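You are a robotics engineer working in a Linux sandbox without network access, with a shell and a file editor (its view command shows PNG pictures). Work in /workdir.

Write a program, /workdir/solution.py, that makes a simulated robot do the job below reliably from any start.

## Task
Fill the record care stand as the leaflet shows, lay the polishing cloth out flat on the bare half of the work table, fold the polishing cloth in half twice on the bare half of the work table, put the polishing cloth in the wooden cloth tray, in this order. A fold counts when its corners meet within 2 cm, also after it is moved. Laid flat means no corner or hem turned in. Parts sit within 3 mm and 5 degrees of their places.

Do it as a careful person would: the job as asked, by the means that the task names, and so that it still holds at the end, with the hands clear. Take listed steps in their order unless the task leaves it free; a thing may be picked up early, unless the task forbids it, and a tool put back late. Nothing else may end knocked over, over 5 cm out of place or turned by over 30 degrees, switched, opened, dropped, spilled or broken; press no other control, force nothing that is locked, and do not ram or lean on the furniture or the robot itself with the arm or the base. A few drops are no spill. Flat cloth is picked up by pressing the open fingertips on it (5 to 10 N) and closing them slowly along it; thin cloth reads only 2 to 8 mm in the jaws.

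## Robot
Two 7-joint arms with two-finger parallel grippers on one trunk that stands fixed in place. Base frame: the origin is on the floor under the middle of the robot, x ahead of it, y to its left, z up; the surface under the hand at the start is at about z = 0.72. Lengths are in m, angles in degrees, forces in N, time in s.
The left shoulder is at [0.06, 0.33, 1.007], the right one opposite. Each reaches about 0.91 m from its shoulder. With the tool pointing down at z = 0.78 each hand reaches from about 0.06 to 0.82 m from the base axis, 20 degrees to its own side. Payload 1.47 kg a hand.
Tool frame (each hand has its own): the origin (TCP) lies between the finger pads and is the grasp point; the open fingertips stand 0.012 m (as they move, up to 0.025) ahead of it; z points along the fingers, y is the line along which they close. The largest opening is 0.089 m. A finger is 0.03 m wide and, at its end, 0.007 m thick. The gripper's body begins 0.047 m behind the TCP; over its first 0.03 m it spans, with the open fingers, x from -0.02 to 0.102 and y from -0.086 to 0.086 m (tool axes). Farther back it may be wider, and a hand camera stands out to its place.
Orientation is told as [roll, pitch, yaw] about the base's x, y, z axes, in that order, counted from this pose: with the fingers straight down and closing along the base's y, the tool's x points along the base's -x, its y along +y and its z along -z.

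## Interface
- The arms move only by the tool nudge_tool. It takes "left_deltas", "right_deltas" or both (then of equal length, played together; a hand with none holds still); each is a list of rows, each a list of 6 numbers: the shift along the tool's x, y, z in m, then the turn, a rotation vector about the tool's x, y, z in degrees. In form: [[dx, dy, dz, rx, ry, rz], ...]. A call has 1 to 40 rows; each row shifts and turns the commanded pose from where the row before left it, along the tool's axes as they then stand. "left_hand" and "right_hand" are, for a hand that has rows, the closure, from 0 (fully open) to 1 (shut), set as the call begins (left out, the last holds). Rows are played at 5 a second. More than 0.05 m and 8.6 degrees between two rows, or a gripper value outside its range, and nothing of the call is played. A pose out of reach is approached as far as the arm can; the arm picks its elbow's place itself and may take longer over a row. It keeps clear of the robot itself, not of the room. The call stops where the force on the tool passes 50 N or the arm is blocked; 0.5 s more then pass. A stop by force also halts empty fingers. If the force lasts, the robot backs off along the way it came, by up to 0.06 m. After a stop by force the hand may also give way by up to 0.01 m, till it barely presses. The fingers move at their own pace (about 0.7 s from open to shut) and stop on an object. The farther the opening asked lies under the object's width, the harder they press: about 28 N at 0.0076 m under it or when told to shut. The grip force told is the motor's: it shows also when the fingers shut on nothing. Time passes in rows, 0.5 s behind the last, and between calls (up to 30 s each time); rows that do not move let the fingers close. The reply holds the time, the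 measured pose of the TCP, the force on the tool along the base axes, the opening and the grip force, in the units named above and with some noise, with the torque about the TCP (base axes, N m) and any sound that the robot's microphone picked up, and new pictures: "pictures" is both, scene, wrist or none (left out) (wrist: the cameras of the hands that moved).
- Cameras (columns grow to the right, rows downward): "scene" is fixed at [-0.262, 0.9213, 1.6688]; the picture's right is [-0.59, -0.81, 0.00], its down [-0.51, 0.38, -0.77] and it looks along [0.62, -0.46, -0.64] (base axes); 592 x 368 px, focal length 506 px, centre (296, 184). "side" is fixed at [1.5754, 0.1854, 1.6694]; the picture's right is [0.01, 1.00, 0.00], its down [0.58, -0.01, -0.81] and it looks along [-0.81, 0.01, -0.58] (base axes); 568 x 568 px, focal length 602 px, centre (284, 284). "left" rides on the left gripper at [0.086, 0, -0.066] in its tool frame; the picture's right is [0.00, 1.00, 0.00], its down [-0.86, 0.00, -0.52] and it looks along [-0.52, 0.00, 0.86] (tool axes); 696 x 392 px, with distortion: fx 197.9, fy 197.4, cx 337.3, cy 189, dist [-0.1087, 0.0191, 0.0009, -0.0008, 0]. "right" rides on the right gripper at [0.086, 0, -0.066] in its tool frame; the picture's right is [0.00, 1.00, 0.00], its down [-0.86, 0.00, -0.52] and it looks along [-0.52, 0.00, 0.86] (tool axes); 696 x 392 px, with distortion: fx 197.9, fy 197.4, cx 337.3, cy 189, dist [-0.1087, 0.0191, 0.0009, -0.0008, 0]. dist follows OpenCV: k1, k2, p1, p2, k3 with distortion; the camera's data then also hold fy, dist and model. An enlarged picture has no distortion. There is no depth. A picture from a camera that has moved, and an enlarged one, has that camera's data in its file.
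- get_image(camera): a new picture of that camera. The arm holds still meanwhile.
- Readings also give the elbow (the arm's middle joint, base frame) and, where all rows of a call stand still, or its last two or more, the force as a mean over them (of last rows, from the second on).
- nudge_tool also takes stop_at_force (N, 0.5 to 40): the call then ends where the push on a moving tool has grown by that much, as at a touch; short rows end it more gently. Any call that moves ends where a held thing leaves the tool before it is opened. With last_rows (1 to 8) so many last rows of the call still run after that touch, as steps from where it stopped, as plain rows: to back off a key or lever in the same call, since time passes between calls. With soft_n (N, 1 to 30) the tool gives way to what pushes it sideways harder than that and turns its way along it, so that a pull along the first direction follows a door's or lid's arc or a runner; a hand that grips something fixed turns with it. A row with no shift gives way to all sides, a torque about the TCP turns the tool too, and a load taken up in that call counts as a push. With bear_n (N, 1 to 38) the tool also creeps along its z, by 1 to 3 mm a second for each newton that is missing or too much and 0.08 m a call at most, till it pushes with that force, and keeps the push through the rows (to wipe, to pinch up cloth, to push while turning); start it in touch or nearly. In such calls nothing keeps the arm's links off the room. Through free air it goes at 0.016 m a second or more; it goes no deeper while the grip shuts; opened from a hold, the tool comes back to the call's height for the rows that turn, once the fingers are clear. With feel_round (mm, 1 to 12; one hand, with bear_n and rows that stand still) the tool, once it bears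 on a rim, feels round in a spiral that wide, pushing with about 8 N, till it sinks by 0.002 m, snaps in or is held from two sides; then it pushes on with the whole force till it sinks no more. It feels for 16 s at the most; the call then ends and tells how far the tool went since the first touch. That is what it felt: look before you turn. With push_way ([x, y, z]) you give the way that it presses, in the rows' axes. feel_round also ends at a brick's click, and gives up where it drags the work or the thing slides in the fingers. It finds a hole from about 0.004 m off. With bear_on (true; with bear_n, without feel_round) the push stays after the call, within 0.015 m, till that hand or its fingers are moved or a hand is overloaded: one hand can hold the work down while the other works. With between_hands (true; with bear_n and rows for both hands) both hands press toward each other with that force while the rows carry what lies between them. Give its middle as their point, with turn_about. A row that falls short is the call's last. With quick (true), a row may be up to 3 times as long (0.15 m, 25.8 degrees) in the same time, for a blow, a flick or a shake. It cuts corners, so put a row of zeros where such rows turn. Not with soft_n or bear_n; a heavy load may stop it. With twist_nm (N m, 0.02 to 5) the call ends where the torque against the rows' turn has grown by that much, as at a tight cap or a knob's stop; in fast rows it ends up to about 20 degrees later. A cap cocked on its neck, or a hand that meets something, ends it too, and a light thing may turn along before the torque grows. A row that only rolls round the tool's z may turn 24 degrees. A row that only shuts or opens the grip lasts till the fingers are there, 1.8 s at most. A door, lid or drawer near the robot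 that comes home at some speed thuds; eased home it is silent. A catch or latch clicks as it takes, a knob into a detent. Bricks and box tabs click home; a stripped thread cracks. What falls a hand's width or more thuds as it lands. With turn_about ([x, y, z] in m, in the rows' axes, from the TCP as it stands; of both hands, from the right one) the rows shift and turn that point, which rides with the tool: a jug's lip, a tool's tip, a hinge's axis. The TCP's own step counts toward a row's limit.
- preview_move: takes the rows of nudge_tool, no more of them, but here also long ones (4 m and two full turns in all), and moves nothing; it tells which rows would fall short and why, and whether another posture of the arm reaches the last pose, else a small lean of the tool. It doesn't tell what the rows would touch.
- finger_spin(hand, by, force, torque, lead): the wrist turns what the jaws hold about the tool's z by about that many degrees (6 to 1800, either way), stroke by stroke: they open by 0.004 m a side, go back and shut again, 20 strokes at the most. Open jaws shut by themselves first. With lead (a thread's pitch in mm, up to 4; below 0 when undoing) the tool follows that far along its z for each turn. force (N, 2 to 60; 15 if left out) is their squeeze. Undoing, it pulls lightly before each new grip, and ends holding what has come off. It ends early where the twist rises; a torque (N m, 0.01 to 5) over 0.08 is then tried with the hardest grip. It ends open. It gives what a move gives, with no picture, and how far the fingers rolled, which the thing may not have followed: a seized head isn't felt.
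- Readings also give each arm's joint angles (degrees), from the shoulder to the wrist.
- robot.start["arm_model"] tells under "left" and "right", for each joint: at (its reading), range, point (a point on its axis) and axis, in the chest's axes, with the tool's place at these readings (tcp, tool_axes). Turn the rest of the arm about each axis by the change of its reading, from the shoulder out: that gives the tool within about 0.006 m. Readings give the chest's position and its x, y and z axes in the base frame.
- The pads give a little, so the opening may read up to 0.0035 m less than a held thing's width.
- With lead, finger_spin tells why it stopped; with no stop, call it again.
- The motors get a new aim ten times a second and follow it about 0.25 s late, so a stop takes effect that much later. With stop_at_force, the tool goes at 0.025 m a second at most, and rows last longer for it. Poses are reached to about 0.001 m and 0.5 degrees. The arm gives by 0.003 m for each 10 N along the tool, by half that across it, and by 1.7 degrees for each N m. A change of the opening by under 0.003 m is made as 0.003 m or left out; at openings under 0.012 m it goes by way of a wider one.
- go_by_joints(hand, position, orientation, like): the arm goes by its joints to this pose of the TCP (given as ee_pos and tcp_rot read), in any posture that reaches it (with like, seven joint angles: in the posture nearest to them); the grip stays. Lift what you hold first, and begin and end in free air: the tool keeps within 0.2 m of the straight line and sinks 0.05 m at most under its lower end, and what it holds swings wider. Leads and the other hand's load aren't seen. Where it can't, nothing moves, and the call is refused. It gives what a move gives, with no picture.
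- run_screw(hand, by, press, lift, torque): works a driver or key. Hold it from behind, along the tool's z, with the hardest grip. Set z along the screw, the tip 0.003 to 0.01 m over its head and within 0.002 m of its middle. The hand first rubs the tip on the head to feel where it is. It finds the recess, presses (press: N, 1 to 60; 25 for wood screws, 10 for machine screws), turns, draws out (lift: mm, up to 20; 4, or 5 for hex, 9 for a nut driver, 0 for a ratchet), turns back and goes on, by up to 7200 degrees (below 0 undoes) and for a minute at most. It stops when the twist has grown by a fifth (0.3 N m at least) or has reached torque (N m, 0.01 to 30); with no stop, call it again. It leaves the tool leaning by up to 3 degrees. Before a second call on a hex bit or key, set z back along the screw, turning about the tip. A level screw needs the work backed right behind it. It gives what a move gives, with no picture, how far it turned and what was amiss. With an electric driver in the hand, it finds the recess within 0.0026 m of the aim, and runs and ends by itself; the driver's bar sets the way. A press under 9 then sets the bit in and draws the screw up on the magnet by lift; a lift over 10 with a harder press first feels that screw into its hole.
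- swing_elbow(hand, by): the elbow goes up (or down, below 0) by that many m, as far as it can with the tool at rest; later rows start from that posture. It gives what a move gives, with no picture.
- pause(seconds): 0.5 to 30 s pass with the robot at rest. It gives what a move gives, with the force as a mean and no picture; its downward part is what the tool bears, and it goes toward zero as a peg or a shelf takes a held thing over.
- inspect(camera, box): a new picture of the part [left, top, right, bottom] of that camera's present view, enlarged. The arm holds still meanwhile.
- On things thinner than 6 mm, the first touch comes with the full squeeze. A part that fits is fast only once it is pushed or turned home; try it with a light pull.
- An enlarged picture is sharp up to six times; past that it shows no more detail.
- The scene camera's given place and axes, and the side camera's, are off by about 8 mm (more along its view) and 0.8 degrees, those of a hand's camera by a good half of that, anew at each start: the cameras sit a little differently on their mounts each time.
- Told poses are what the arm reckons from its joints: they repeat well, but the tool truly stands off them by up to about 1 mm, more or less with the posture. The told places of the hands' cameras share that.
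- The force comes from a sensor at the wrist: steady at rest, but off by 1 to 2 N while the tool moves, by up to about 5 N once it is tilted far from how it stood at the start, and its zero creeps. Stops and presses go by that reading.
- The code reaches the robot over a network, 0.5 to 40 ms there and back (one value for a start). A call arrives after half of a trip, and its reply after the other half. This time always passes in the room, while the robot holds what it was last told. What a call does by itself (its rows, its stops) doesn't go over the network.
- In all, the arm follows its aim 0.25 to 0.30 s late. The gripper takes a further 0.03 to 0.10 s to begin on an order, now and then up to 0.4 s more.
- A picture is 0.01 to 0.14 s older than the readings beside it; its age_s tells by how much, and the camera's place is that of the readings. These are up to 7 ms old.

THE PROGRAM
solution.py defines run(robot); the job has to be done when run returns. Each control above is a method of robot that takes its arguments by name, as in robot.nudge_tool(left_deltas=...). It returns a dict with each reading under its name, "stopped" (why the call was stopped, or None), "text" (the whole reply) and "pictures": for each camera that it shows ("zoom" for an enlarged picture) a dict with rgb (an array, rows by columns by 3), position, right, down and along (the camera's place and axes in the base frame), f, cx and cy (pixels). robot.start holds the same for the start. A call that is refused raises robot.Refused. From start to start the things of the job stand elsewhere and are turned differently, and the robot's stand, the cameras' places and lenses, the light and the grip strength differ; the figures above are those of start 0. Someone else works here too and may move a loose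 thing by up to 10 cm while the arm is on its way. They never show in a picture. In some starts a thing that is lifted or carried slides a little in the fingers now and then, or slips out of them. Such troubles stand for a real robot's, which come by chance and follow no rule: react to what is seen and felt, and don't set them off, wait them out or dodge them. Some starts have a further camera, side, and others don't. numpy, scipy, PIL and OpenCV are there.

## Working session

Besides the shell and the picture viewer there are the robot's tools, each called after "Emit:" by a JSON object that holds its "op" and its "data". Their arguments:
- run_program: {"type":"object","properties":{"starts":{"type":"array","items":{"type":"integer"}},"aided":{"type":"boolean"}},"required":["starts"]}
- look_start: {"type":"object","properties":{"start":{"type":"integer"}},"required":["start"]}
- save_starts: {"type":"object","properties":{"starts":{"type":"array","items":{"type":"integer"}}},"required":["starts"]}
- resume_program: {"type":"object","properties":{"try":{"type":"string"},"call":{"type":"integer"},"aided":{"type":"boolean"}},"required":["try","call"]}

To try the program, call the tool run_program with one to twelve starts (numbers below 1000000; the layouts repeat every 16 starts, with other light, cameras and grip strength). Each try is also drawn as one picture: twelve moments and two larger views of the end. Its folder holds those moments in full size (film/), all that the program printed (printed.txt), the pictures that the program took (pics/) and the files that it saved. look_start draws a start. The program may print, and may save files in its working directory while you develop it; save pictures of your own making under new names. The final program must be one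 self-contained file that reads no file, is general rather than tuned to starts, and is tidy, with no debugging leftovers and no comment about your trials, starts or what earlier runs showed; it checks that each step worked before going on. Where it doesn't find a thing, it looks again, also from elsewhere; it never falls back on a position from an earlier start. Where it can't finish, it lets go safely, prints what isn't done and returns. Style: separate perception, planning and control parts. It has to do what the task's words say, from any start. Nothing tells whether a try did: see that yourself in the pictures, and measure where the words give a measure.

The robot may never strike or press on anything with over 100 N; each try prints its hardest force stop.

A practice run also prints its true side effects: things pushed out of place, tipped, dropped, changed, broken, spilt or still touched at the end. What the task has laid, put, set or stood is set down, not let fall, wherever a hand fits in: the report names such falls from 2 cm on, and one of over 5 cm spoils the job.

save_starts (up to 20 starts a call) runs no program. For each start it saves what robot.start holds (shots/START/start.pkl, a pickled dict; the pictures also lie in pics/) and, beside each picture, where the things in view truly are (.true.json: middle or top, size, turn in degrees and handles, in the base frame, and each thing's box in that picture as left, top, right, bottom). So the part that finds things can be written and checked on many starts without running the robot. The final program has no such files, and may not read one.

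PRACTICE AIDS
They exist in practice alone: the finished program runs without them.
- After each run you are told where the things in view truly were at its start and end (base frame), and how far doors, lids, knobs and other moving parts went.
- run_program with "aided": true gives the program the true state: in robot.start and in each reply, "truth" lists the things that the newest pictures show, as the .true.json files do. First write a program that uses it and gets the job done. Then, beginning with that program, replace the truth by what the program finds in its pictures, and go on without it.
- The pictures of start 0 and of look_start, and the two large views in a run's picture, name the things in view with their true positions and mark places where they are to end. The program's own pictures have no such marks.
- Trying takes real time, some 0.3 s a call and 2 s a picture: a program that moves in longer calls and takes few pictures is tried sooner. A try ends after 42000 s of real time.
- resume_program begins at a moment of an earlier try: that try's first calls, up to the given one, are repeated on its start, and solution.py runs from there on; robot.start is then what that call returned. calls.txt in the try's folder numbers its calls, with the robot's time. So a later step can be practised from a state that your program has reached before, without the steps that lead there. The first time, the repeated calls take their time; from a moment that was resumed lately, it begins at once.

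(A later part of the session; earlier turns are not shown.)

```bash
cd /workdir && cat xp.py xq.py xf.py e1.py dbg.py build.py ll.sh lq.sh show.py
```

```text
# ---- experiment helpers (dev only) ----
import os as _os, pickle as _pk, re as _re
START = int(_re.search(r'start(\d+)', _os.getcwd()).group(1))
_init = Rig.__init__
def _init2(self, robot):
    f = '/workdir/cache/lens%d.pkl' % START
    if 'scene' in robot.start.get('pictures', {}) and 'left' in robot.start['pictures']:
        _pk.dump(robot.start['pictures'], open(f, 'wb'))
    else:
        robot.start['pictures'] = _pk.load(open(f, 'rb')) if _os.path.exists(f) else _pk.load(open('/workdir/shots/%d/start.pkl' % START, 'rb'))['pictures']
    _init(self, robot)
    _RIG[0] = self
    t = robot.start.get('truth')
    if t: _TRUTH.update({x['name']: x for x in (t['things'] if isinstance(t, dict) else t)})
Rig.__init__ = _init2
def true_corners():
    c = _TRUTH['polishing cloth']; k = np.array(c['own_corners'])
    0 and log('  TRUE corners', (k * 1000).round().astype(int).tolist(), 'open', c['lies_open'], 'top', c['top_z'], 'sides', np.linalg.norm(k - np.roll(k, 1, 0), axis=1) * 1000)
    return k
def snap(rig, cam, pts, name):
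    v = rig.look(cam, pts); im = v.rgb[..., ::-1].astype(np.uint8).copy()
    if 'polishing cloth' in _TRUTH:
        for i, u in enumerate(v.project(true_corners())):
            u = tuple(int(x) for x in np.clip(u, -999, 9999)); cv2.circle(im, u, 3, (0, 0, 255), 1); cv2.putText(im, str(i), (u[0] + 4, u[1] - 4), 0, .4, (255, 0, 0), 1)
    cv2.imwrite('s%03d_%s.png' % (_N[0], name), im); return v
def P(x, y, z, roll=0, pitch=0, yaw=0): return Pose([x, y, z], tool_axes(roll, pitch, yaw))
def overhead(rig, c, name, side='left', h=0.36, half=0.19):
    c = at_height(c, TABLE_Z); goal = look_pose(side, c + [-0.12, 0, h], c, 40); now = rig.pose(side)
    up = Pose(at_height(now.at, max(now.at[2], 0.9)), now.axes)
    rig.move({side: [up, *between(side, up, goal)]}); return snap(rig, side, around(c, half), name)
def xpose(s, x, y, z, pitch=0, yaw=90):
    return within_reach(s, Pose([x, y, max(z, 0.745)], turned([0, np.radians(pitch), 0]) @ tool_axes(0, 0, yaw * SIDES[s])))
def pinch(rig, goals, gap=0.055, bear=7):
    S = list(goals)
    up = {s: Pose(at_height(rig.pose(s).at, max(rig.pose(s).at[2], 0.82)), rig.pose(s).axes) for s in S}
    rig.move({s: [up[s], Pose(at_height(g.at, 0.82), g.axes), Pose(at_height(g.at, 0.76), g.axes)] for s, g in goals.items()}, gaps=dict.fromkeys(S, gap), rest=0)
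    rig.move({s: [Pose(at_height(g.at, 0.7425), g.axes)] for s, g in goals.items()}, 0.05, rest=1)
    rig.hold(S, 2, bear_n=bear); rig.hold(S, 2, 0.0, bear_n=bear)
    if max(rig.gap(s) for s in S) > 0.003: rig.hold(S, 2, 0.0, bear_n=3)
def park_right(rig): 
    now = rig.pose('right'); rig.move({'right': [Pose(at_height(now.at, max(now.at[2], 0.85)), now.axes), P(0.42, -0.25, 0.95, yaw=-70)]})
def touch(rig, goals, gap=0.02, bear=5):
    S = list(goals)
    up = {s: Pose(at_height(rig.pose(s).at, max(rig.pose(s).at[2], 0.80)), rig.pose(s).axes) for s in S}
    rig.move({s: [up[s], Pose(at_height(g.at, 0.80), g.axes), Pose(at_height(g.at, 0.765), g.axes)] for s, g in goals.items()}, gaps=dict.fromkeys(S, gap), rest=0)
    rig.move({s: [Pose(at_height(g.at, 0.7212 + fingertip_reach(gap)), g.axes)] for s, g in goals.items()}, 0.05, rest=1)
    rig.hold(S, 2, bear_n=bear)
def shift(rig, sides, d, speed=0.06, **k):
    return rig.move({s: [rig.pose(s).shifted(np.array(d))] for s in sides}, speed, **k)
def sidepose(s, q, theta=42, psi=0):
    axes = turned([np.radians(-SIDES[s] * theta), 0, 0]) @ tool_axes(0, 0, -SIDES[s] * psi)
    return Pose(np.array(q) - 0.024 * axes[:, 2], axes)
def side_posture(rig, s, pose):
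    rpy = Rotation.from_matrix(pose.axes @ FINGERS_DOWN).as_euler('xyz', degrees=True)
    rig.call('go_by_joints', hand=s, position=[float(x) for x in pose.at], orientation=[float(x) for x in rpy], like=[0, 5, 0, 135, 50, 60, 130])
    log(rig.readings[s + '_joint angles'])
def flat_axes(s, el, az, roll):
    k = SIDES[s]; return about_up(k * (90 - az)) @ turned([np.radians(-k * (90 - el)), 0, 0]) @ tool_axes(0, 0, 180 + k * roll)
def flatpose(s, q, el, az, roll, gap=0.0):
    """q: middle of the lower pad's tip line"""
    axes = flat_axes(s, el, az, roll); n = SIDES[s] * axes[:, 1]
    return Pose(np.array(q) + n * gap / 2 - fingertip_reach(gap) * axes[:, 2], axes)
def posture(rig, s, pose, like):
    rpy = Rotation.from_matrix(pose.axes @ FINGERS_DOWN).as_euler('xyz', degrees=True)
    rig.call('go_by_joints', hand=s, position=[float(x) for x in pose.at], orientation=[float(x) for x in rpy], like=like)
    log(rig.readings[s + '_joint angles'])
RUN = int(_re.search(r'runs/(\d+)', _os.getcwd()).group(1))
# ---- cloth experiment helpers (dev only) ----
def dev_bench(rig, fresh=True):
    f = '/workdir/cache/bench%d.pkl' % START
    if fresh:
        rig.move({"right": [RESTING['right']]})
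        rig.take_posture("left", *PARKED["left"])
        sw = StandWork(rig); sw.search = lambda *a: True; sw.find_stand()
        b = Bench(rig, sw.board); b.survey()
        _pk.dump((b.board.at, b.board.axes, b.frame.at, b.frame.axes, b.tray.at, b.tray.axes, b.width, rig.cameras['left'].mount, rig.cameras['left'].gains), open(f, 'wb'))
        t = _TRUTH.get('wooden cloth tray') or _TRUTH.get('tray')
        log('bench', (b.frame.at - b.board.at) * 1000, round(heading(b.frame.axes[:, 0]), 2), 'w %.3f' % b.width, 'tray', t and ((b.tray.at - (t.get('top') or t['centre'])) * 1000, b.tray.yaw - t['yaw'] - 90))
    else:
        d = _pk.load(open(f, 'rb')); b = Bench(rig, Body(BOARD, d[0], d[1])); b.frame = Pose(d[2], d[3]); b.tray = Body(TRAY, d[4], d[5]); b.width = d[6]
        rig.cameras['left'].mount, rig.cameras['left'].gains = d[7:9]
    _BENCH[0] = b
    return b
_BENCH = [None]
def tc():
    c = _TRUTH.get('polishing cloth')
    if not c: return None
    k = _BENCH[0].frame.local(np.array(c['own_corners']))
    log('  TRUE', (k * 1000).round().astype(int).tolist(), 'open', c['lies_open'], 'top %.0f' % (c['top_z'] * 1000 - 720), 'sides', np.linalg.norm(k - np.roll(k, 1, 0), axis=1) * 1000)
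    return k
def planpic(view, o, name, polys=(), dots=()):
    im = o.plan.of(view, view.rgb)[..., ::-1].astype(np.uint8)[::-1, ::-1].copy(); n = len(im) - 1
    U = lambda p: tuple(n - int(round(x)) for x in ((np.asarray(p) - o.middle - o.plan.cells[0, 0]) / o.plan.step)[1::-1])
    for p in o.points[::4]: cv2.circle(im, U(p), 0, (255, 0, 255), -1)
    for poly in polys: cv2.polylines(im, [np.array([U(p) for p in poly])], True, (0, 0, 255), 1)
    for p in dots: cv2.drawMarker(im, U(p), (255, 255, 0), cv2.MARKER_CROSS, 9)
    k = tc()
    for i, p in enumerate([] if k is None else k): cv2.circle(im, U(p), 3, (255, 0, 0), 1); cv2.putText(im, str(i), (U(p)[0] + 4, U(p)[1] - 4), 0, .45, (255, 0, 0), 1)
    cv2.imwrite('s%03d_%s.png' % (_N[0], name), im[170:-180, 120:-120])
_VIEW = [None]
_oi = Outline.__init__
def _oi2(self, views, *a, **k): _oi(self, views, *a, **k); self.view = views[0]
Outline.__init__ = _oi2
def _report(self, o, sq):
    cs = sq.world(CORNERS * HALF); sg = side_gaps(o, sq, (CLOTH_SIDE,) * 2) * 1000
    log('  SEEN area %.2f' % (o.area / CLOTH_SIDE ** 2), 'sq', sq.at[:2] * 1000, '%.1f' % heading(sq.axes[:, 0]), 'sides', sg.min(1), sg.max(1), 'corners', o.gap(cs) * 1000, 'hems', [bool(open_hem(o, e)) for e in (180, 0)], 'flat', is_flat(o, sq))
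    planpic(o.view, o, 'state', [cs])
ClothWork.report = _report
_ss = side_spike
def side_spike(o, held):
    r = _ss(o, held); log('  spikes', [((p[:2] * 1000).round(), round(a), round(apart(p, held) * 1000)) for p, d, a in o.spikes()], r and r[0] * 1000)
    planpic(o.view, o, 'kite', dots=[r[0]] if r else []); return r

def state(c, size, name, height=0.004):
    o = c.observe(height=height); f = fit_oblong(o, size); sg = side_gaps(o, f, size) * 1000
    log('  SEEN', name, 'area %.2f' % (o.area / CLOTH_SIDE ** 2), f.at[:2] * 1000, '%.1f' % heading(f.axes[:, 0]), 'sides', sg.min(1), sg.max(1))
    planpic(o.view, o, name, [f.world(CORNERS * [*size, 0] / 2)]); k = _BENCH[0].frame.local(np.array(_TRUTH['polishing cloth']['own_corners'])); log('  MEET %.0f' % (1000 * np.linalg.norm(k[:, None] - k, axis=2).max())); return f
def peek(rig, name):
    b = _BENCH[0]; snap(rig, 'side' if 'side' in rig.lenses else 'scene', b.frame.world([[x, y, z] for x in (0.05, 0.3) for y in (-0.13, 0.13) for z in (0, .17)]), name)
    k = tc(); log('  MEET %.0f' % (1000 * np.linalg.norm(k[:, None] - k, axis=2).max()), 'reach', [np.linalg.norm(k - b.tip(s), axis=1) * 1000 for s in b.holding])
ClothWork.peek = lambda self, name: peek(self.rig, name)
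def jaws(rig, name, sides=BOTH):
    for s in sides: snap(rig, s, rig.pose(s).world([[x, y, z] for x in (0, 0.03) for y in (-0.05, 0.05) for z in (-0.015, 0.07)]), name + '_' + s)
    tc()
def zoomat(rig, cam, p, half, name):
    b = _BENCH[0]; snap(rig, cam, b.frame.world(np.array(p) + half * np.array([[x, y, z] for x in (-1, 1) for y in (-1, 1) for z in (0, .5)])), name)
def closeup(rig, side, p, yaw, name, half=0.035, back=0.12, h=0.12):
    b = _BENCH[0]; eye = b.frame.world(np.array(p) - back * about_up(yaw)[:, 0] + UP * h); ax = tool_axes(0, -25, heading(b.frame.axes[:, 0]) + yaw)
    b.travel({side: within_reach(side, Pose(eye - ax @ HAND_CAMERA.at, ax))}, 0.06, {side: 0.0}); zoomat(rig, side, p, half, name)

def fold2(self, middle, width, stance, opening, flatten=True):
    global CREASE_OPENING
    bench = self.bench; CREASE_OPENING = opening
    bench.pinch(paired_pinches(bench.frame, middle, width, stance), opening)
    jaws(self.rig, 'pinched', ['left'])
    span, rise = self.span() - 0.001, stance.rise * UP
    y = self.midway() * LEFTWARD
    self.carry_both([self.midway() + UP * 0.06, self.midway() + UP * 0.165, y + [-0.04, 0, 0.165]], span, 0.15, stance)
    self.peek('hang')
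    self.carry_both(y + rise + [[-0.04, 0, 0.06], [0.0, 0, 0.03], [0.05, 0, 0.012], [0.16, 0, 0.005]], span, 0.12, stance)
    self.peek('laid')
    bench.open(BOTH, 0.018)
    ridge = opening / 2
    if flatten:
        self.carry_both(y + rise + [[0.165, 0, 0.6 * ridge], [0.169 + 0.6 * ridge, 0, 0.5 * ridge], [0.173 + 0.8 * ridge, 0, 0.0015]], span, 0.06, stance)
        self.peek('swept')
    self.carry_both([self.midway() + UP * 0.06], span, 0.15, stance)
    self.carry_both([self.midway() + UP * 0.06], 0.28, 0.2, stance)
def true_strip():
    k = tc(); a, b = (k[0] + k[3]) / 2, (k[1] + k[2]) / 2; ax = about_up(heading(b - a))
    return Pose(at_height((a + b) / 2 - ax[:, 1] * HALF / 2, 0), ax)
def ft(rig, tag):
    out = {}
    for s in BOTH:
        ax = rig.pose(s).axes; t = np.array(rig.readings[s + '_wrist_torque']) @ ax; out[s] = t
        log('  FT', tag, s, 'F', rig.force(s) @ ax, 'T(mNm)', t * 1000, 'roll %.2f' % np.degrees(np.arcsin(ax[2, 1])), 'gap %.1f' % (rig.gap(s) * 1000))
    return out
_lv = Bench.level
def _lv2(self, sides, *a, **k):
    _lv(self, sides, *a, **k); log('  LEVEL', *['%s %.0f gap %.1f' % (s[0], self.imbalance(s) * 1000, self.rig.gap(s) * 1000) for s in sides])
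Bench.level = _lv2
def _pk2(self, name):
    if name == 'pinched': jaws(self.rig, name, ['left'])
    else:
        self.rig.look('scene', _BENCH[0].frame.world([[0, 0, 0], [.3, .1, .1]])); k = tc(); log('  MEET %.0f' % (1000 * np.linalg.norm(k[:, None] - k, axis=2).max()), 'reach', [np.linalg.norm(k - self.bench.tip(s), axis=1) * 1000 for s in self.bench.holding])
ClothWork.peek = _pk2
def true_strip0():
    k = tc(); a, b = (k[0] + k[3]) / 2, (k[1] + k[2]) / 2; ax = about_up(heading(b - a) - 90)
    return Pose(at_height((a + b) / 2, 0), ax)
def fold_one(self, hem, inset, off=0.0, opening=0.046, turn=170):
    bench = self.bench
    pose = pinch_pose("left", bench.frame.world(hem.world([inset, off, 0])), heading(bench.frame.carrying(hem).axes[:, 1]), opening, turn)
    bench.pinch({"left": pose}, opening); self.peek('pinched')
    self.carry({"left": [bench.tip("left") + UP * 0.16]}, 0.12); self.peek('up')
    self.carry({"left": [[0.06, -0.03, 0.16], [-0.04, -0.03, 0.16]]}, 0.15, WIDE); self.peek('hang')
    self.carry({"left": [[-0.04, -0.03, 0.06], [0.0, -0.03, 0.03], [0.05, -0.03, 0.012], [0.17, -0.03, 0.005]]}, 0.12, WIDE); self.peek('laid')
    bench.let_go(["left"], 0.018)
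def run(robot):
    global PINCH_FORCE
    rig = Rig(robot); b = dev_bench(rig, False)
    c = ClothWork(rig, b)
    for y, PINCH_FORCE in ((0, 20), (0.0875, 15), (-0.0875, 20)):
        hem = true_strip0()
        pose = pinch_pose("left", b.frame.world(hem.world([0.078, y, 0])), heading(b.frame.carrying(hem).axes[:, 1]), 0.046, 170)
        b.pinch({'left': pose}, 0.046); jaws(rig, 'pinched', ['left'])
        rig.hold(['left'], 4, 0.046, bear_n=7); b.holding.clear(); jaws(rig, 'open', ['left'])
        b.move({'left': [rig.pose('left').shifted(UP * 0.04)]}, 0.15); jaws(rig, 'up', ['left'])


# ---- development logging (not part of the final file) ----
import time as _time, pickle as _pickle, traceback as _tb
np.set_printoptions(precision=1, suppress=True, linewidth=200)
_T0 = _time.time(); _LOG = []; _N = [0]; _RIG = [None]; _TRUTH = {}; _LAST = ['']
def log(*a):
    with open('log.txt', 'a') as f: print('%5.1f' % (_RIG[0].readings['time'] if _RIG[0] else 0), *a, file=f)
def _draw(view, bs, name):
    im = view.rgb[..., ::-1].astype(np.uint8).copy()
    for b in bs:
        m = EdgeMatches(view, b, [o for o in bs if o is not b], 0.001)
        for u, w in zip(view.project(b.world(m.points)), m.weights): cv2.circle(im, tuple(int(x) for x in np.round(u)), 1, (0, 255, 0) if w > .3 else (255, 0, 255), -1)
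    cv2.imwrite('d%03d_%s.png' % (_N[0], name), im)
_call = Rig.call
def _logged(self, control, **a):
    _RIG[0] = self; r = _call(self, control, **a); _N[0] += 1
    t = r.get('truth')
    if t: _TRUTH.update({x['name']: x for x in (t['things'] if isinstance(t, dict) else t)})
    if control == 'inspect':
        _pickle.dump((r['pictures']['zoom'], a['camera'], self.cameras[a['camera']].mount, self.cameras[a['camera']].gains, {s: (self.pose(s).at, self.pose(s).axes, self.gap(s)) for s in SIDES}, dict(_TRUTH)), open('v%03d.pkl' % _N[0], 'wb'))
        log('#%d look' % _N[0], a['camera'])
    else:
        sides = [s for s in SIDES if s + '_deltas' in a or a.get('hand') == s]
        log('#%d' % _N[0], control[:5], len(a.get('left_deltas') or a.get('right_deltas') or []), {k: (round(v, 2) if isinstance(v, float) else v) for k, v in a.items() if 'deltas' not in k and k != 'push_way'} or '',
            *['%s %s %s gap %.1f g%.0f F%s' % (s[0], self.pose(s).at * 1000, np.array(self.readings[s + '_tcp_rot']), self.gap(s) * 1000, self.readings[s + '_grip_force'], self.force(s)) for s in sides], ('STOP ' + r['stopped'][:60]) if r.get('stopped') else '')
        _LAST[0] = r.get('text', '')
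        if 'feel_round' in a or 'sound' in r and r['sound']: log('   ', r['text'][:300].replace('\n', ' '), r.get('sound'))
    return r
Rig.call = _logged
_move = Rig.move
def _moved(self, *a, **k):
    r = _move(self, *a, **k)
    if r and 'fell short' in r: log('   SHORT', _LAST[0][:260].replace('\n', ' '), self.readings['left_joint angles'], self.readings['right_joint angles'])
    return r
Rig.move = _moved
def _wrap(cls, name, after=None):
    f = getattr(cls, name)
    def g(self, *a, **k):
        name in ('recheck', 'search') or log('>', name, *[x.name for x in a if isinstance(x, Part)])
        try: r = f(self, *a, **k)
        except Setback as e: log('< SETBACK', name, e); raise
        if after: after(self, r, *a)
        return r
    setattr(cls, name, g)
def _err(name, body):
    t = _TRUTH.get(name)
    return (body.middle - t['centre']) * 1000 if t else None
def _after_stand(self, r):
    log('mount', self.rig.cameras['left'].mount * 1000, 'stand', _err('record care stand', self.stand), round(self.stand.yaw, 2))
_wrap(StandWork, 'find_stand', _after_stand)
for _n in ('find_part', 'pick', 'insert', 'put_in', 'back_off'): _wrap(StandWork, _n)
_wrap(StandWork, 'recheck', lambda self, r, part, body, *a: log('  recheck', None if r is None else ((r.at - body.at) * 1000, _err(part.name, r))))
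_wrap(StandWork, 'search', lambda self, r, parts, views: log('  search', [p.name.split()[-1] + ':' + ('seated' if p in self.seated else str(_err(p.name, self.loose[p])) if p in self.loose else 'LOST') for p in parts]))
_ns = StandWork.note_slide
def _note_slide(self, view):
    load = self.load; was = load.as_seen; e = self.seat(load.part).put(self.rig.pose(self.side).carrying(was)); seen, merit = self.seen_in_hand(view, e, self.things())
    _ns(self, view)
    log('  slide', 'TAKEN' if load.as_seen is not was else '', (seen.at - was.at) * 1000, was.turn_to(seen), 'ev0 %.2f unmoved %.2f fit %.2f' % (load.merit, evidence(view, e, self.things()), merit), 'stand ev %.2f' % evidence(view, fit(self.stand, view, [e, *self.other_parts()]), [e, *self.other_parts()]))
StandWork.note_slide = _note_slide
for _n in ('draw_out', 'spread_from_held', 'lay_by_near_hem', 'lay_by_far_hem', 'pull_in', 'fold', 'put_away'):
    if hasattr(ClothWork, _n): _wrap(ClothWork, _n)
_run = run
def run(robot):
    try: _run(robot)
    except Exception: log(_tb.format_exc()); print(_tb.format_exc()[-200:])
    log('done real %.0f' % (_time.time() - _T0))
import glob,sys
# build.py final | build.py [extra files...]
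parts=[open(f).read().strip('\n') for f in sorted(glob.glob('/workdir/src/*.py'))]
text='\n\n\n'.join(parts)+'\n'
if sys.argv[1:]!=['final']:
    for f in sys.argv[1:]: text+='\n\n'+open(f).read()
    text+=open('/workdir/dbg.py').read()
open('/workdir/solution.py','w').write(text); compile(text,'solution.py','exec'); print(len(text.splitlines()),'lines')
#!/bin/bash
date; grep -hv " look \|File\|\^\^" runs/$1*/log.txt | sed -e "s/ F\[[^]]*\]//g" -e "s/'[a-z]*_hand': [0-9.]*,\? \?//g" -e 's/  */ /g; s/\. / /g; s/nudge //; s/{} //' | cut -c1-${2:-200}
#!/bin/bash
# lq.sh run [filter-regex] -> cloth log without plain moves
for d in runs/$1*; do echo "== $d"; sed -n '/ bench \|TRUE\|> /,$p' $d/log.txt | grep -v " look \|File\|\^\^\|^    " | grep "${2:-STOP\|SHORT\|SETBACK\|TRUE\|SEEN\|spikes\| > \|done\|Error\|bench\|hand': 1.0, 'bear}" | sed -e "s/array(//g; s/'[a-z]*_hand': [0-9.]*,\? \?//g; s/ F\[[^]]*\]//g" -e 's/  */ /g; s/\. / /g; s/\.\]/]/g' | cut -c1-${3:-210}; done
import sys,glob,cv2,numpy as np,os
# show.py runprefix height [name filters] -> v/a.png of s*.png
a=sys.argv[1:]; H=int(a[1]) if len(a)>1 else 330
runs=sorted(glob.glob('runs/'+a[0]+'*')) if a and a[0]!='-' else sorted(glob.glob('runs/*'))[-1:]
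rows=[];W=1800
for run in runs:
    rows.append([]);w=0
    for f in sorted(glob.glob(run+'/s[0-9]*.png')):
        if len(a)>2 and not any(k in os.path.basename(f) for k in a[2:]): continue
        i=cv2.imread(f); i=cv2.resize(i,(int(i.shape[1]*H/i.shape[0]),H),interpolation=cv2.INTER_AREA)
        cv2.putText(i,run.split('start')[1]+':'+os.path.basename(f)[1:-4],(3,12),0,0.42,(255,255,255),1)
        if w+i.shape[1]>W: rows.append([]);w=0
        rows[-1].append(i);w+=i.shape[1]
rows=[np.hstack(r) for r in rows if r];W=max(r.shape[1] for r in rows)
cv2.imwrite('v/a.png',np.vstack([np.pad(r,((0,0),(0,W-r.shape[1]),(0,0))) for r in rows]))
```

```bash
cd /workdir && cat src/b_geometry.py
```

```text
# ======================================================================================
# Geometry
# ======================================================================================

UP = np.array([0.0, 0.0, 1.0])
FINGERS_DOWN = np.diag([-1.0, 1.0, -1.0])


def turned(vector):
    """Rotation matrix of a rotation vector in radians."""
    return cv2.Rodrigues(np.asarray(vector, float))[0]


def about_up(degrees):
    return turned(UP * np.radians(degrees))


def tool_axes(roll=0.0, pitch=0.0, yaw=0.0):
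    """The tool's axes (columns, base frame) for an orientation as the robot tells it."""
    return Rotation.from_euler("xyz", [roll, pitch, yaw], degrees=True).as_matrix() @ FINGERS_DOWN


def heading(vector):
    return float(np.degrees(np.arctan2(vector[1], vector[0])))


def wrapped(degrees, period=360.0):
    return (degrees + period / 2) % period - period / 2


def unit(vector):
    vector = np.asarray(vector, float)
    return vector / np.maximum(np.linalg.norm(vector, axis=-1, keepdims=True), 1e-12)


def at_height(point, z):
    return np.array([point[0], point[1], z], float)


def apart(a, b):
    """Level distance between two points."""
    return float(np.hypot(a[0] - b[0], a[1] - b[1]))


def circle(count):
    """So many level unit vectors, evenly spread."""
    angle = np.linspace(0, 2 * np.pi, count, endpoint=False)
    return np.c_[np.cos(angle), np.sin(angle), np.zeros(count)]


def around(point, half, height=0.0):
    """The corners of a level square about a point, and of the same square higher up."""
    return np.array([point + np.array([x, y, z]) for x in (-half, half) for y in (-half, half) for z in (0, height)])


class Shape:
    """A rigid thing in its own frame, with z up from its foot. All sizes are given in mm.

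    cylinders (x, y, radius, z0, z1) and boxes (x0, x1, y0, y1, z0, z1) are its bulk. The outlines of the
    cylinders, the circles in rims (x, y, radius, z) and the level rectangles in frames (x0, x1, y0, y1, z)
    are the edges that a camera sees. spots gives, for each of its colours (the main one first), circles
    (x, y, radius, z) of that colour."""

    def __init__(self, cylinders=(), boxes=(), rims=(), frames=(), spots=None):
        self.cylinders = np.array(cylinders, float).reshape(-1, 5) / 1000
        self.boxes = np.array(boxes, float).reshape(-1, 6) / 1000
        self.rims = np.array(rims, float).reshape(-1, 4) / 1000
        self.frames = np.array(frames, float).reshape(-1, 5) / 1000
        self.spots = {colour: np.vstack([[x, y, z] + radius * circle(12 if radius else 2) for x, y, radius, z in circles]) / 1000
                      for colour, circles in (spots or {}).items()}
        self.height = max([*self.cylinders[:, 4], *self.boxes[:, 5]])

    def edges(self, eye):
        """Points on the edges as seen from eye, and the edges' directions there."""
        points, ways = [], []
        for x, y, radius, z in self.rims:
            ring = circle(36 if radius > 0.006 else 12)
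            points.append([x, y, z] + radius * ring)
            ways.append(np.cross(UP, ring))
        for x, y, radius, z0, z1 in self.cylinders:
            towards = np.arctan2(eye[1] - y, eye[0] - x)
            spread = np.arccos(min(radius / max(apart(eye, (x, y)), 1e-6), 1.0))
            heights = np.linspace(z0, z1, 14 if z1 - z0 > 0.03 else 7)[1:-1]
            for angle in (towards - spread, towards + spread):
                points.append(np.c_[np.tile([x + radius * np.cos(angle), y + radius * np.sin(angle)], (len(heights), 1)), heights])
                ways.append(np.tile(UP, (len(heights), 1)))
        for x0, x1, y0, y1, z in self.frames:
            corners = np.array([[x0, y0, z], [x1, y0, z], [x1, y1, z], [x0, y1, z]])
            for a, b in zip(corners, np.roll(corners, -1, axis=0)):
                share = np.linspace(0.12, 0.88, 32 if apart(a, b) > 0.1 else 16)[:, None]
                points.append(a + share * (b - a))
                ways.append(np.tile(unit(b - a), (len(share), 1)))
        return np.vstack(points), np.vstack(ways)

    def skin(self, spacing=0.006):
        """Points spread over the surface of the bulk."""
        def steps(low, high):
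            return np.linspace(low, high, 2 + int((high - low) / spacing))

        points = []
        for x, y, radius, z0, z1 in self.cylinders:
            points += [[x, y, z] + radius * circle(4 + int(2 * np.pi * radius / spacing)) for z in steps(z0, z1)]
        for box in self.boxes:
            grid = np.stack(np.meshgrid(*map(steps, box[0::2], box[1::2])), axis=-1).reshape(-1, 3)
            points.append(grid[((grid == box[0::2]) | (grid == box[1::2])).any(axis=1)])
        return np.vstack(points)

    def distance(self, points):
        """Distance of each point from the bulk, below zero inside it."""
        gaps = []
        for x, y, radius, z0, z1 in self.cylinders:
            gaps.append(np.c_[np.hypot(points[:, 0] - x, points[:, 1] - y) - radius,
                              np.maximum(z0 - points[:, 2], points[:, 2] - z1)])
        for box in self.boxes:
            gaps.append(np.maximum(box[0::2] - points, points - box[1::2]))
        return np.min([np.linalg.norm(np.maximum(g, 0), axis=1) + np.minimum(g.max(axis=1), 0) for g in gaps], axis=0)

    def hides(self, points, eye, margin):
        """Whether the bulk, grown by margin, lies between each point and the eye."""
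        ray = eye - points
        ray = np.where(np.abs(ray) < 1e-9, 1e-9, ray)
        hidden = np.zeros(len(points), bool)
        for x, y, radius, z0, z1 in self.cylinders:
            ends = (np.array([[z0 - margin], [z1 + margin]]) - points[:, 2]) / ray[:, 2]
            first, last = np.maximum(ends.min(axis=0), 0), np.minimum(ends.max(axis=0), 1)
            offset = points[:, :2] - [x, y]
            nearest = np.clip(-(offset * ray[:, :2]).sum(axis=1) / (ray[:, :2] ** 2).sum(axis=1), first, last)
            hidden |= (first < last) & (np.linalg.norm(offset + nearest[:, None] * ray[:, :2], axis=1) < radius + margin)
        for box in self.boxes:
            low, high = (box[0::2] - margin - points) / ray, (box[1::2] + margin - points) / ray
            hidden |= np.maximum(np.minimum(low, high).max(axis=1), 0) < np.minimum(np.maximum(low, high).min(axis=1), 1)
        return hidden


class Pose:
    """A place (at) and a set of axes (columns)."""

    def __init__(self, at, axes=None):
        self.at = np.array(at, float)
        self.axes = np.eye(3) if axes is None else np.array(axes, float)

    def world(self, points):
        return self.at + np.asarray(points) @ self.axes.T

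    def local(self, points):
        return (np.asarray(points) - self.at) @ self.axes

    def carrying(self, relative):
        """Where something is that has the given pose relative to this one."""
        return Pose(self.world(relative.at), self.axes @ relative.axes)

    def relative(self, other):
        """The other pose as seen from this one."""
        return Pose(self.local(other.at), self.axes.T @ other.axes)

    def inverse(self):
        return self.relative(Pose(np.zeros(3)))

    def shifted(self, shift):
        return Pose(self.at + shift, self.axes)

    def turn_to(self, other):
        """The rotation vector, in this pose's axes and in degrees, that leads to the other's axes."""
        return Rotation.from_matrix(self.axes.T @ other.axes).as_rotvec(degrees=True)

    def toward(self, other, share):
        return Pose(self.at + share * (other.at - self.at), self.axes @ turned(np.radians(share * self.turn_to(other))))


class Body(Pose):
    """A shape at a pose: at is its foot."""

    def __init__(self, shape, at, axes=None):
        super().__init__(at, axes)
        self.shape = shape

    @property
    def yaw(self):
        return heading(self.axes[:, 0])

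    @property
    def tilt(self):
        return float(np.degrees(np.arccos(np.clip(self.axes[2, 2], -1, 1))))

    @property
    def middle(self):
        return self.world(UP * self.shape.height / 2)

    def put(self, pose):
        return Body(self.shape, pose.at, pose.axes)

    def moved(self, change):
        """The body shifted by change[:3] and turned about its middle by change[3:], both in base axes."""
        turn = turned(change[3:])
        return Body(self.shape, self.middle + change[:3] + turn @ (self.at - self.middle), turn @ self.axes)

    def skin(self, spacing=0.006):
        return self.world(self.shape.skin(spacing))

    def distance(self, points):
        return self.shape.distance(self.local(points))

    def hides(self, points, eye, margin):
        return self.shape.hides(self.local(points), self.local(eye), margin)
```

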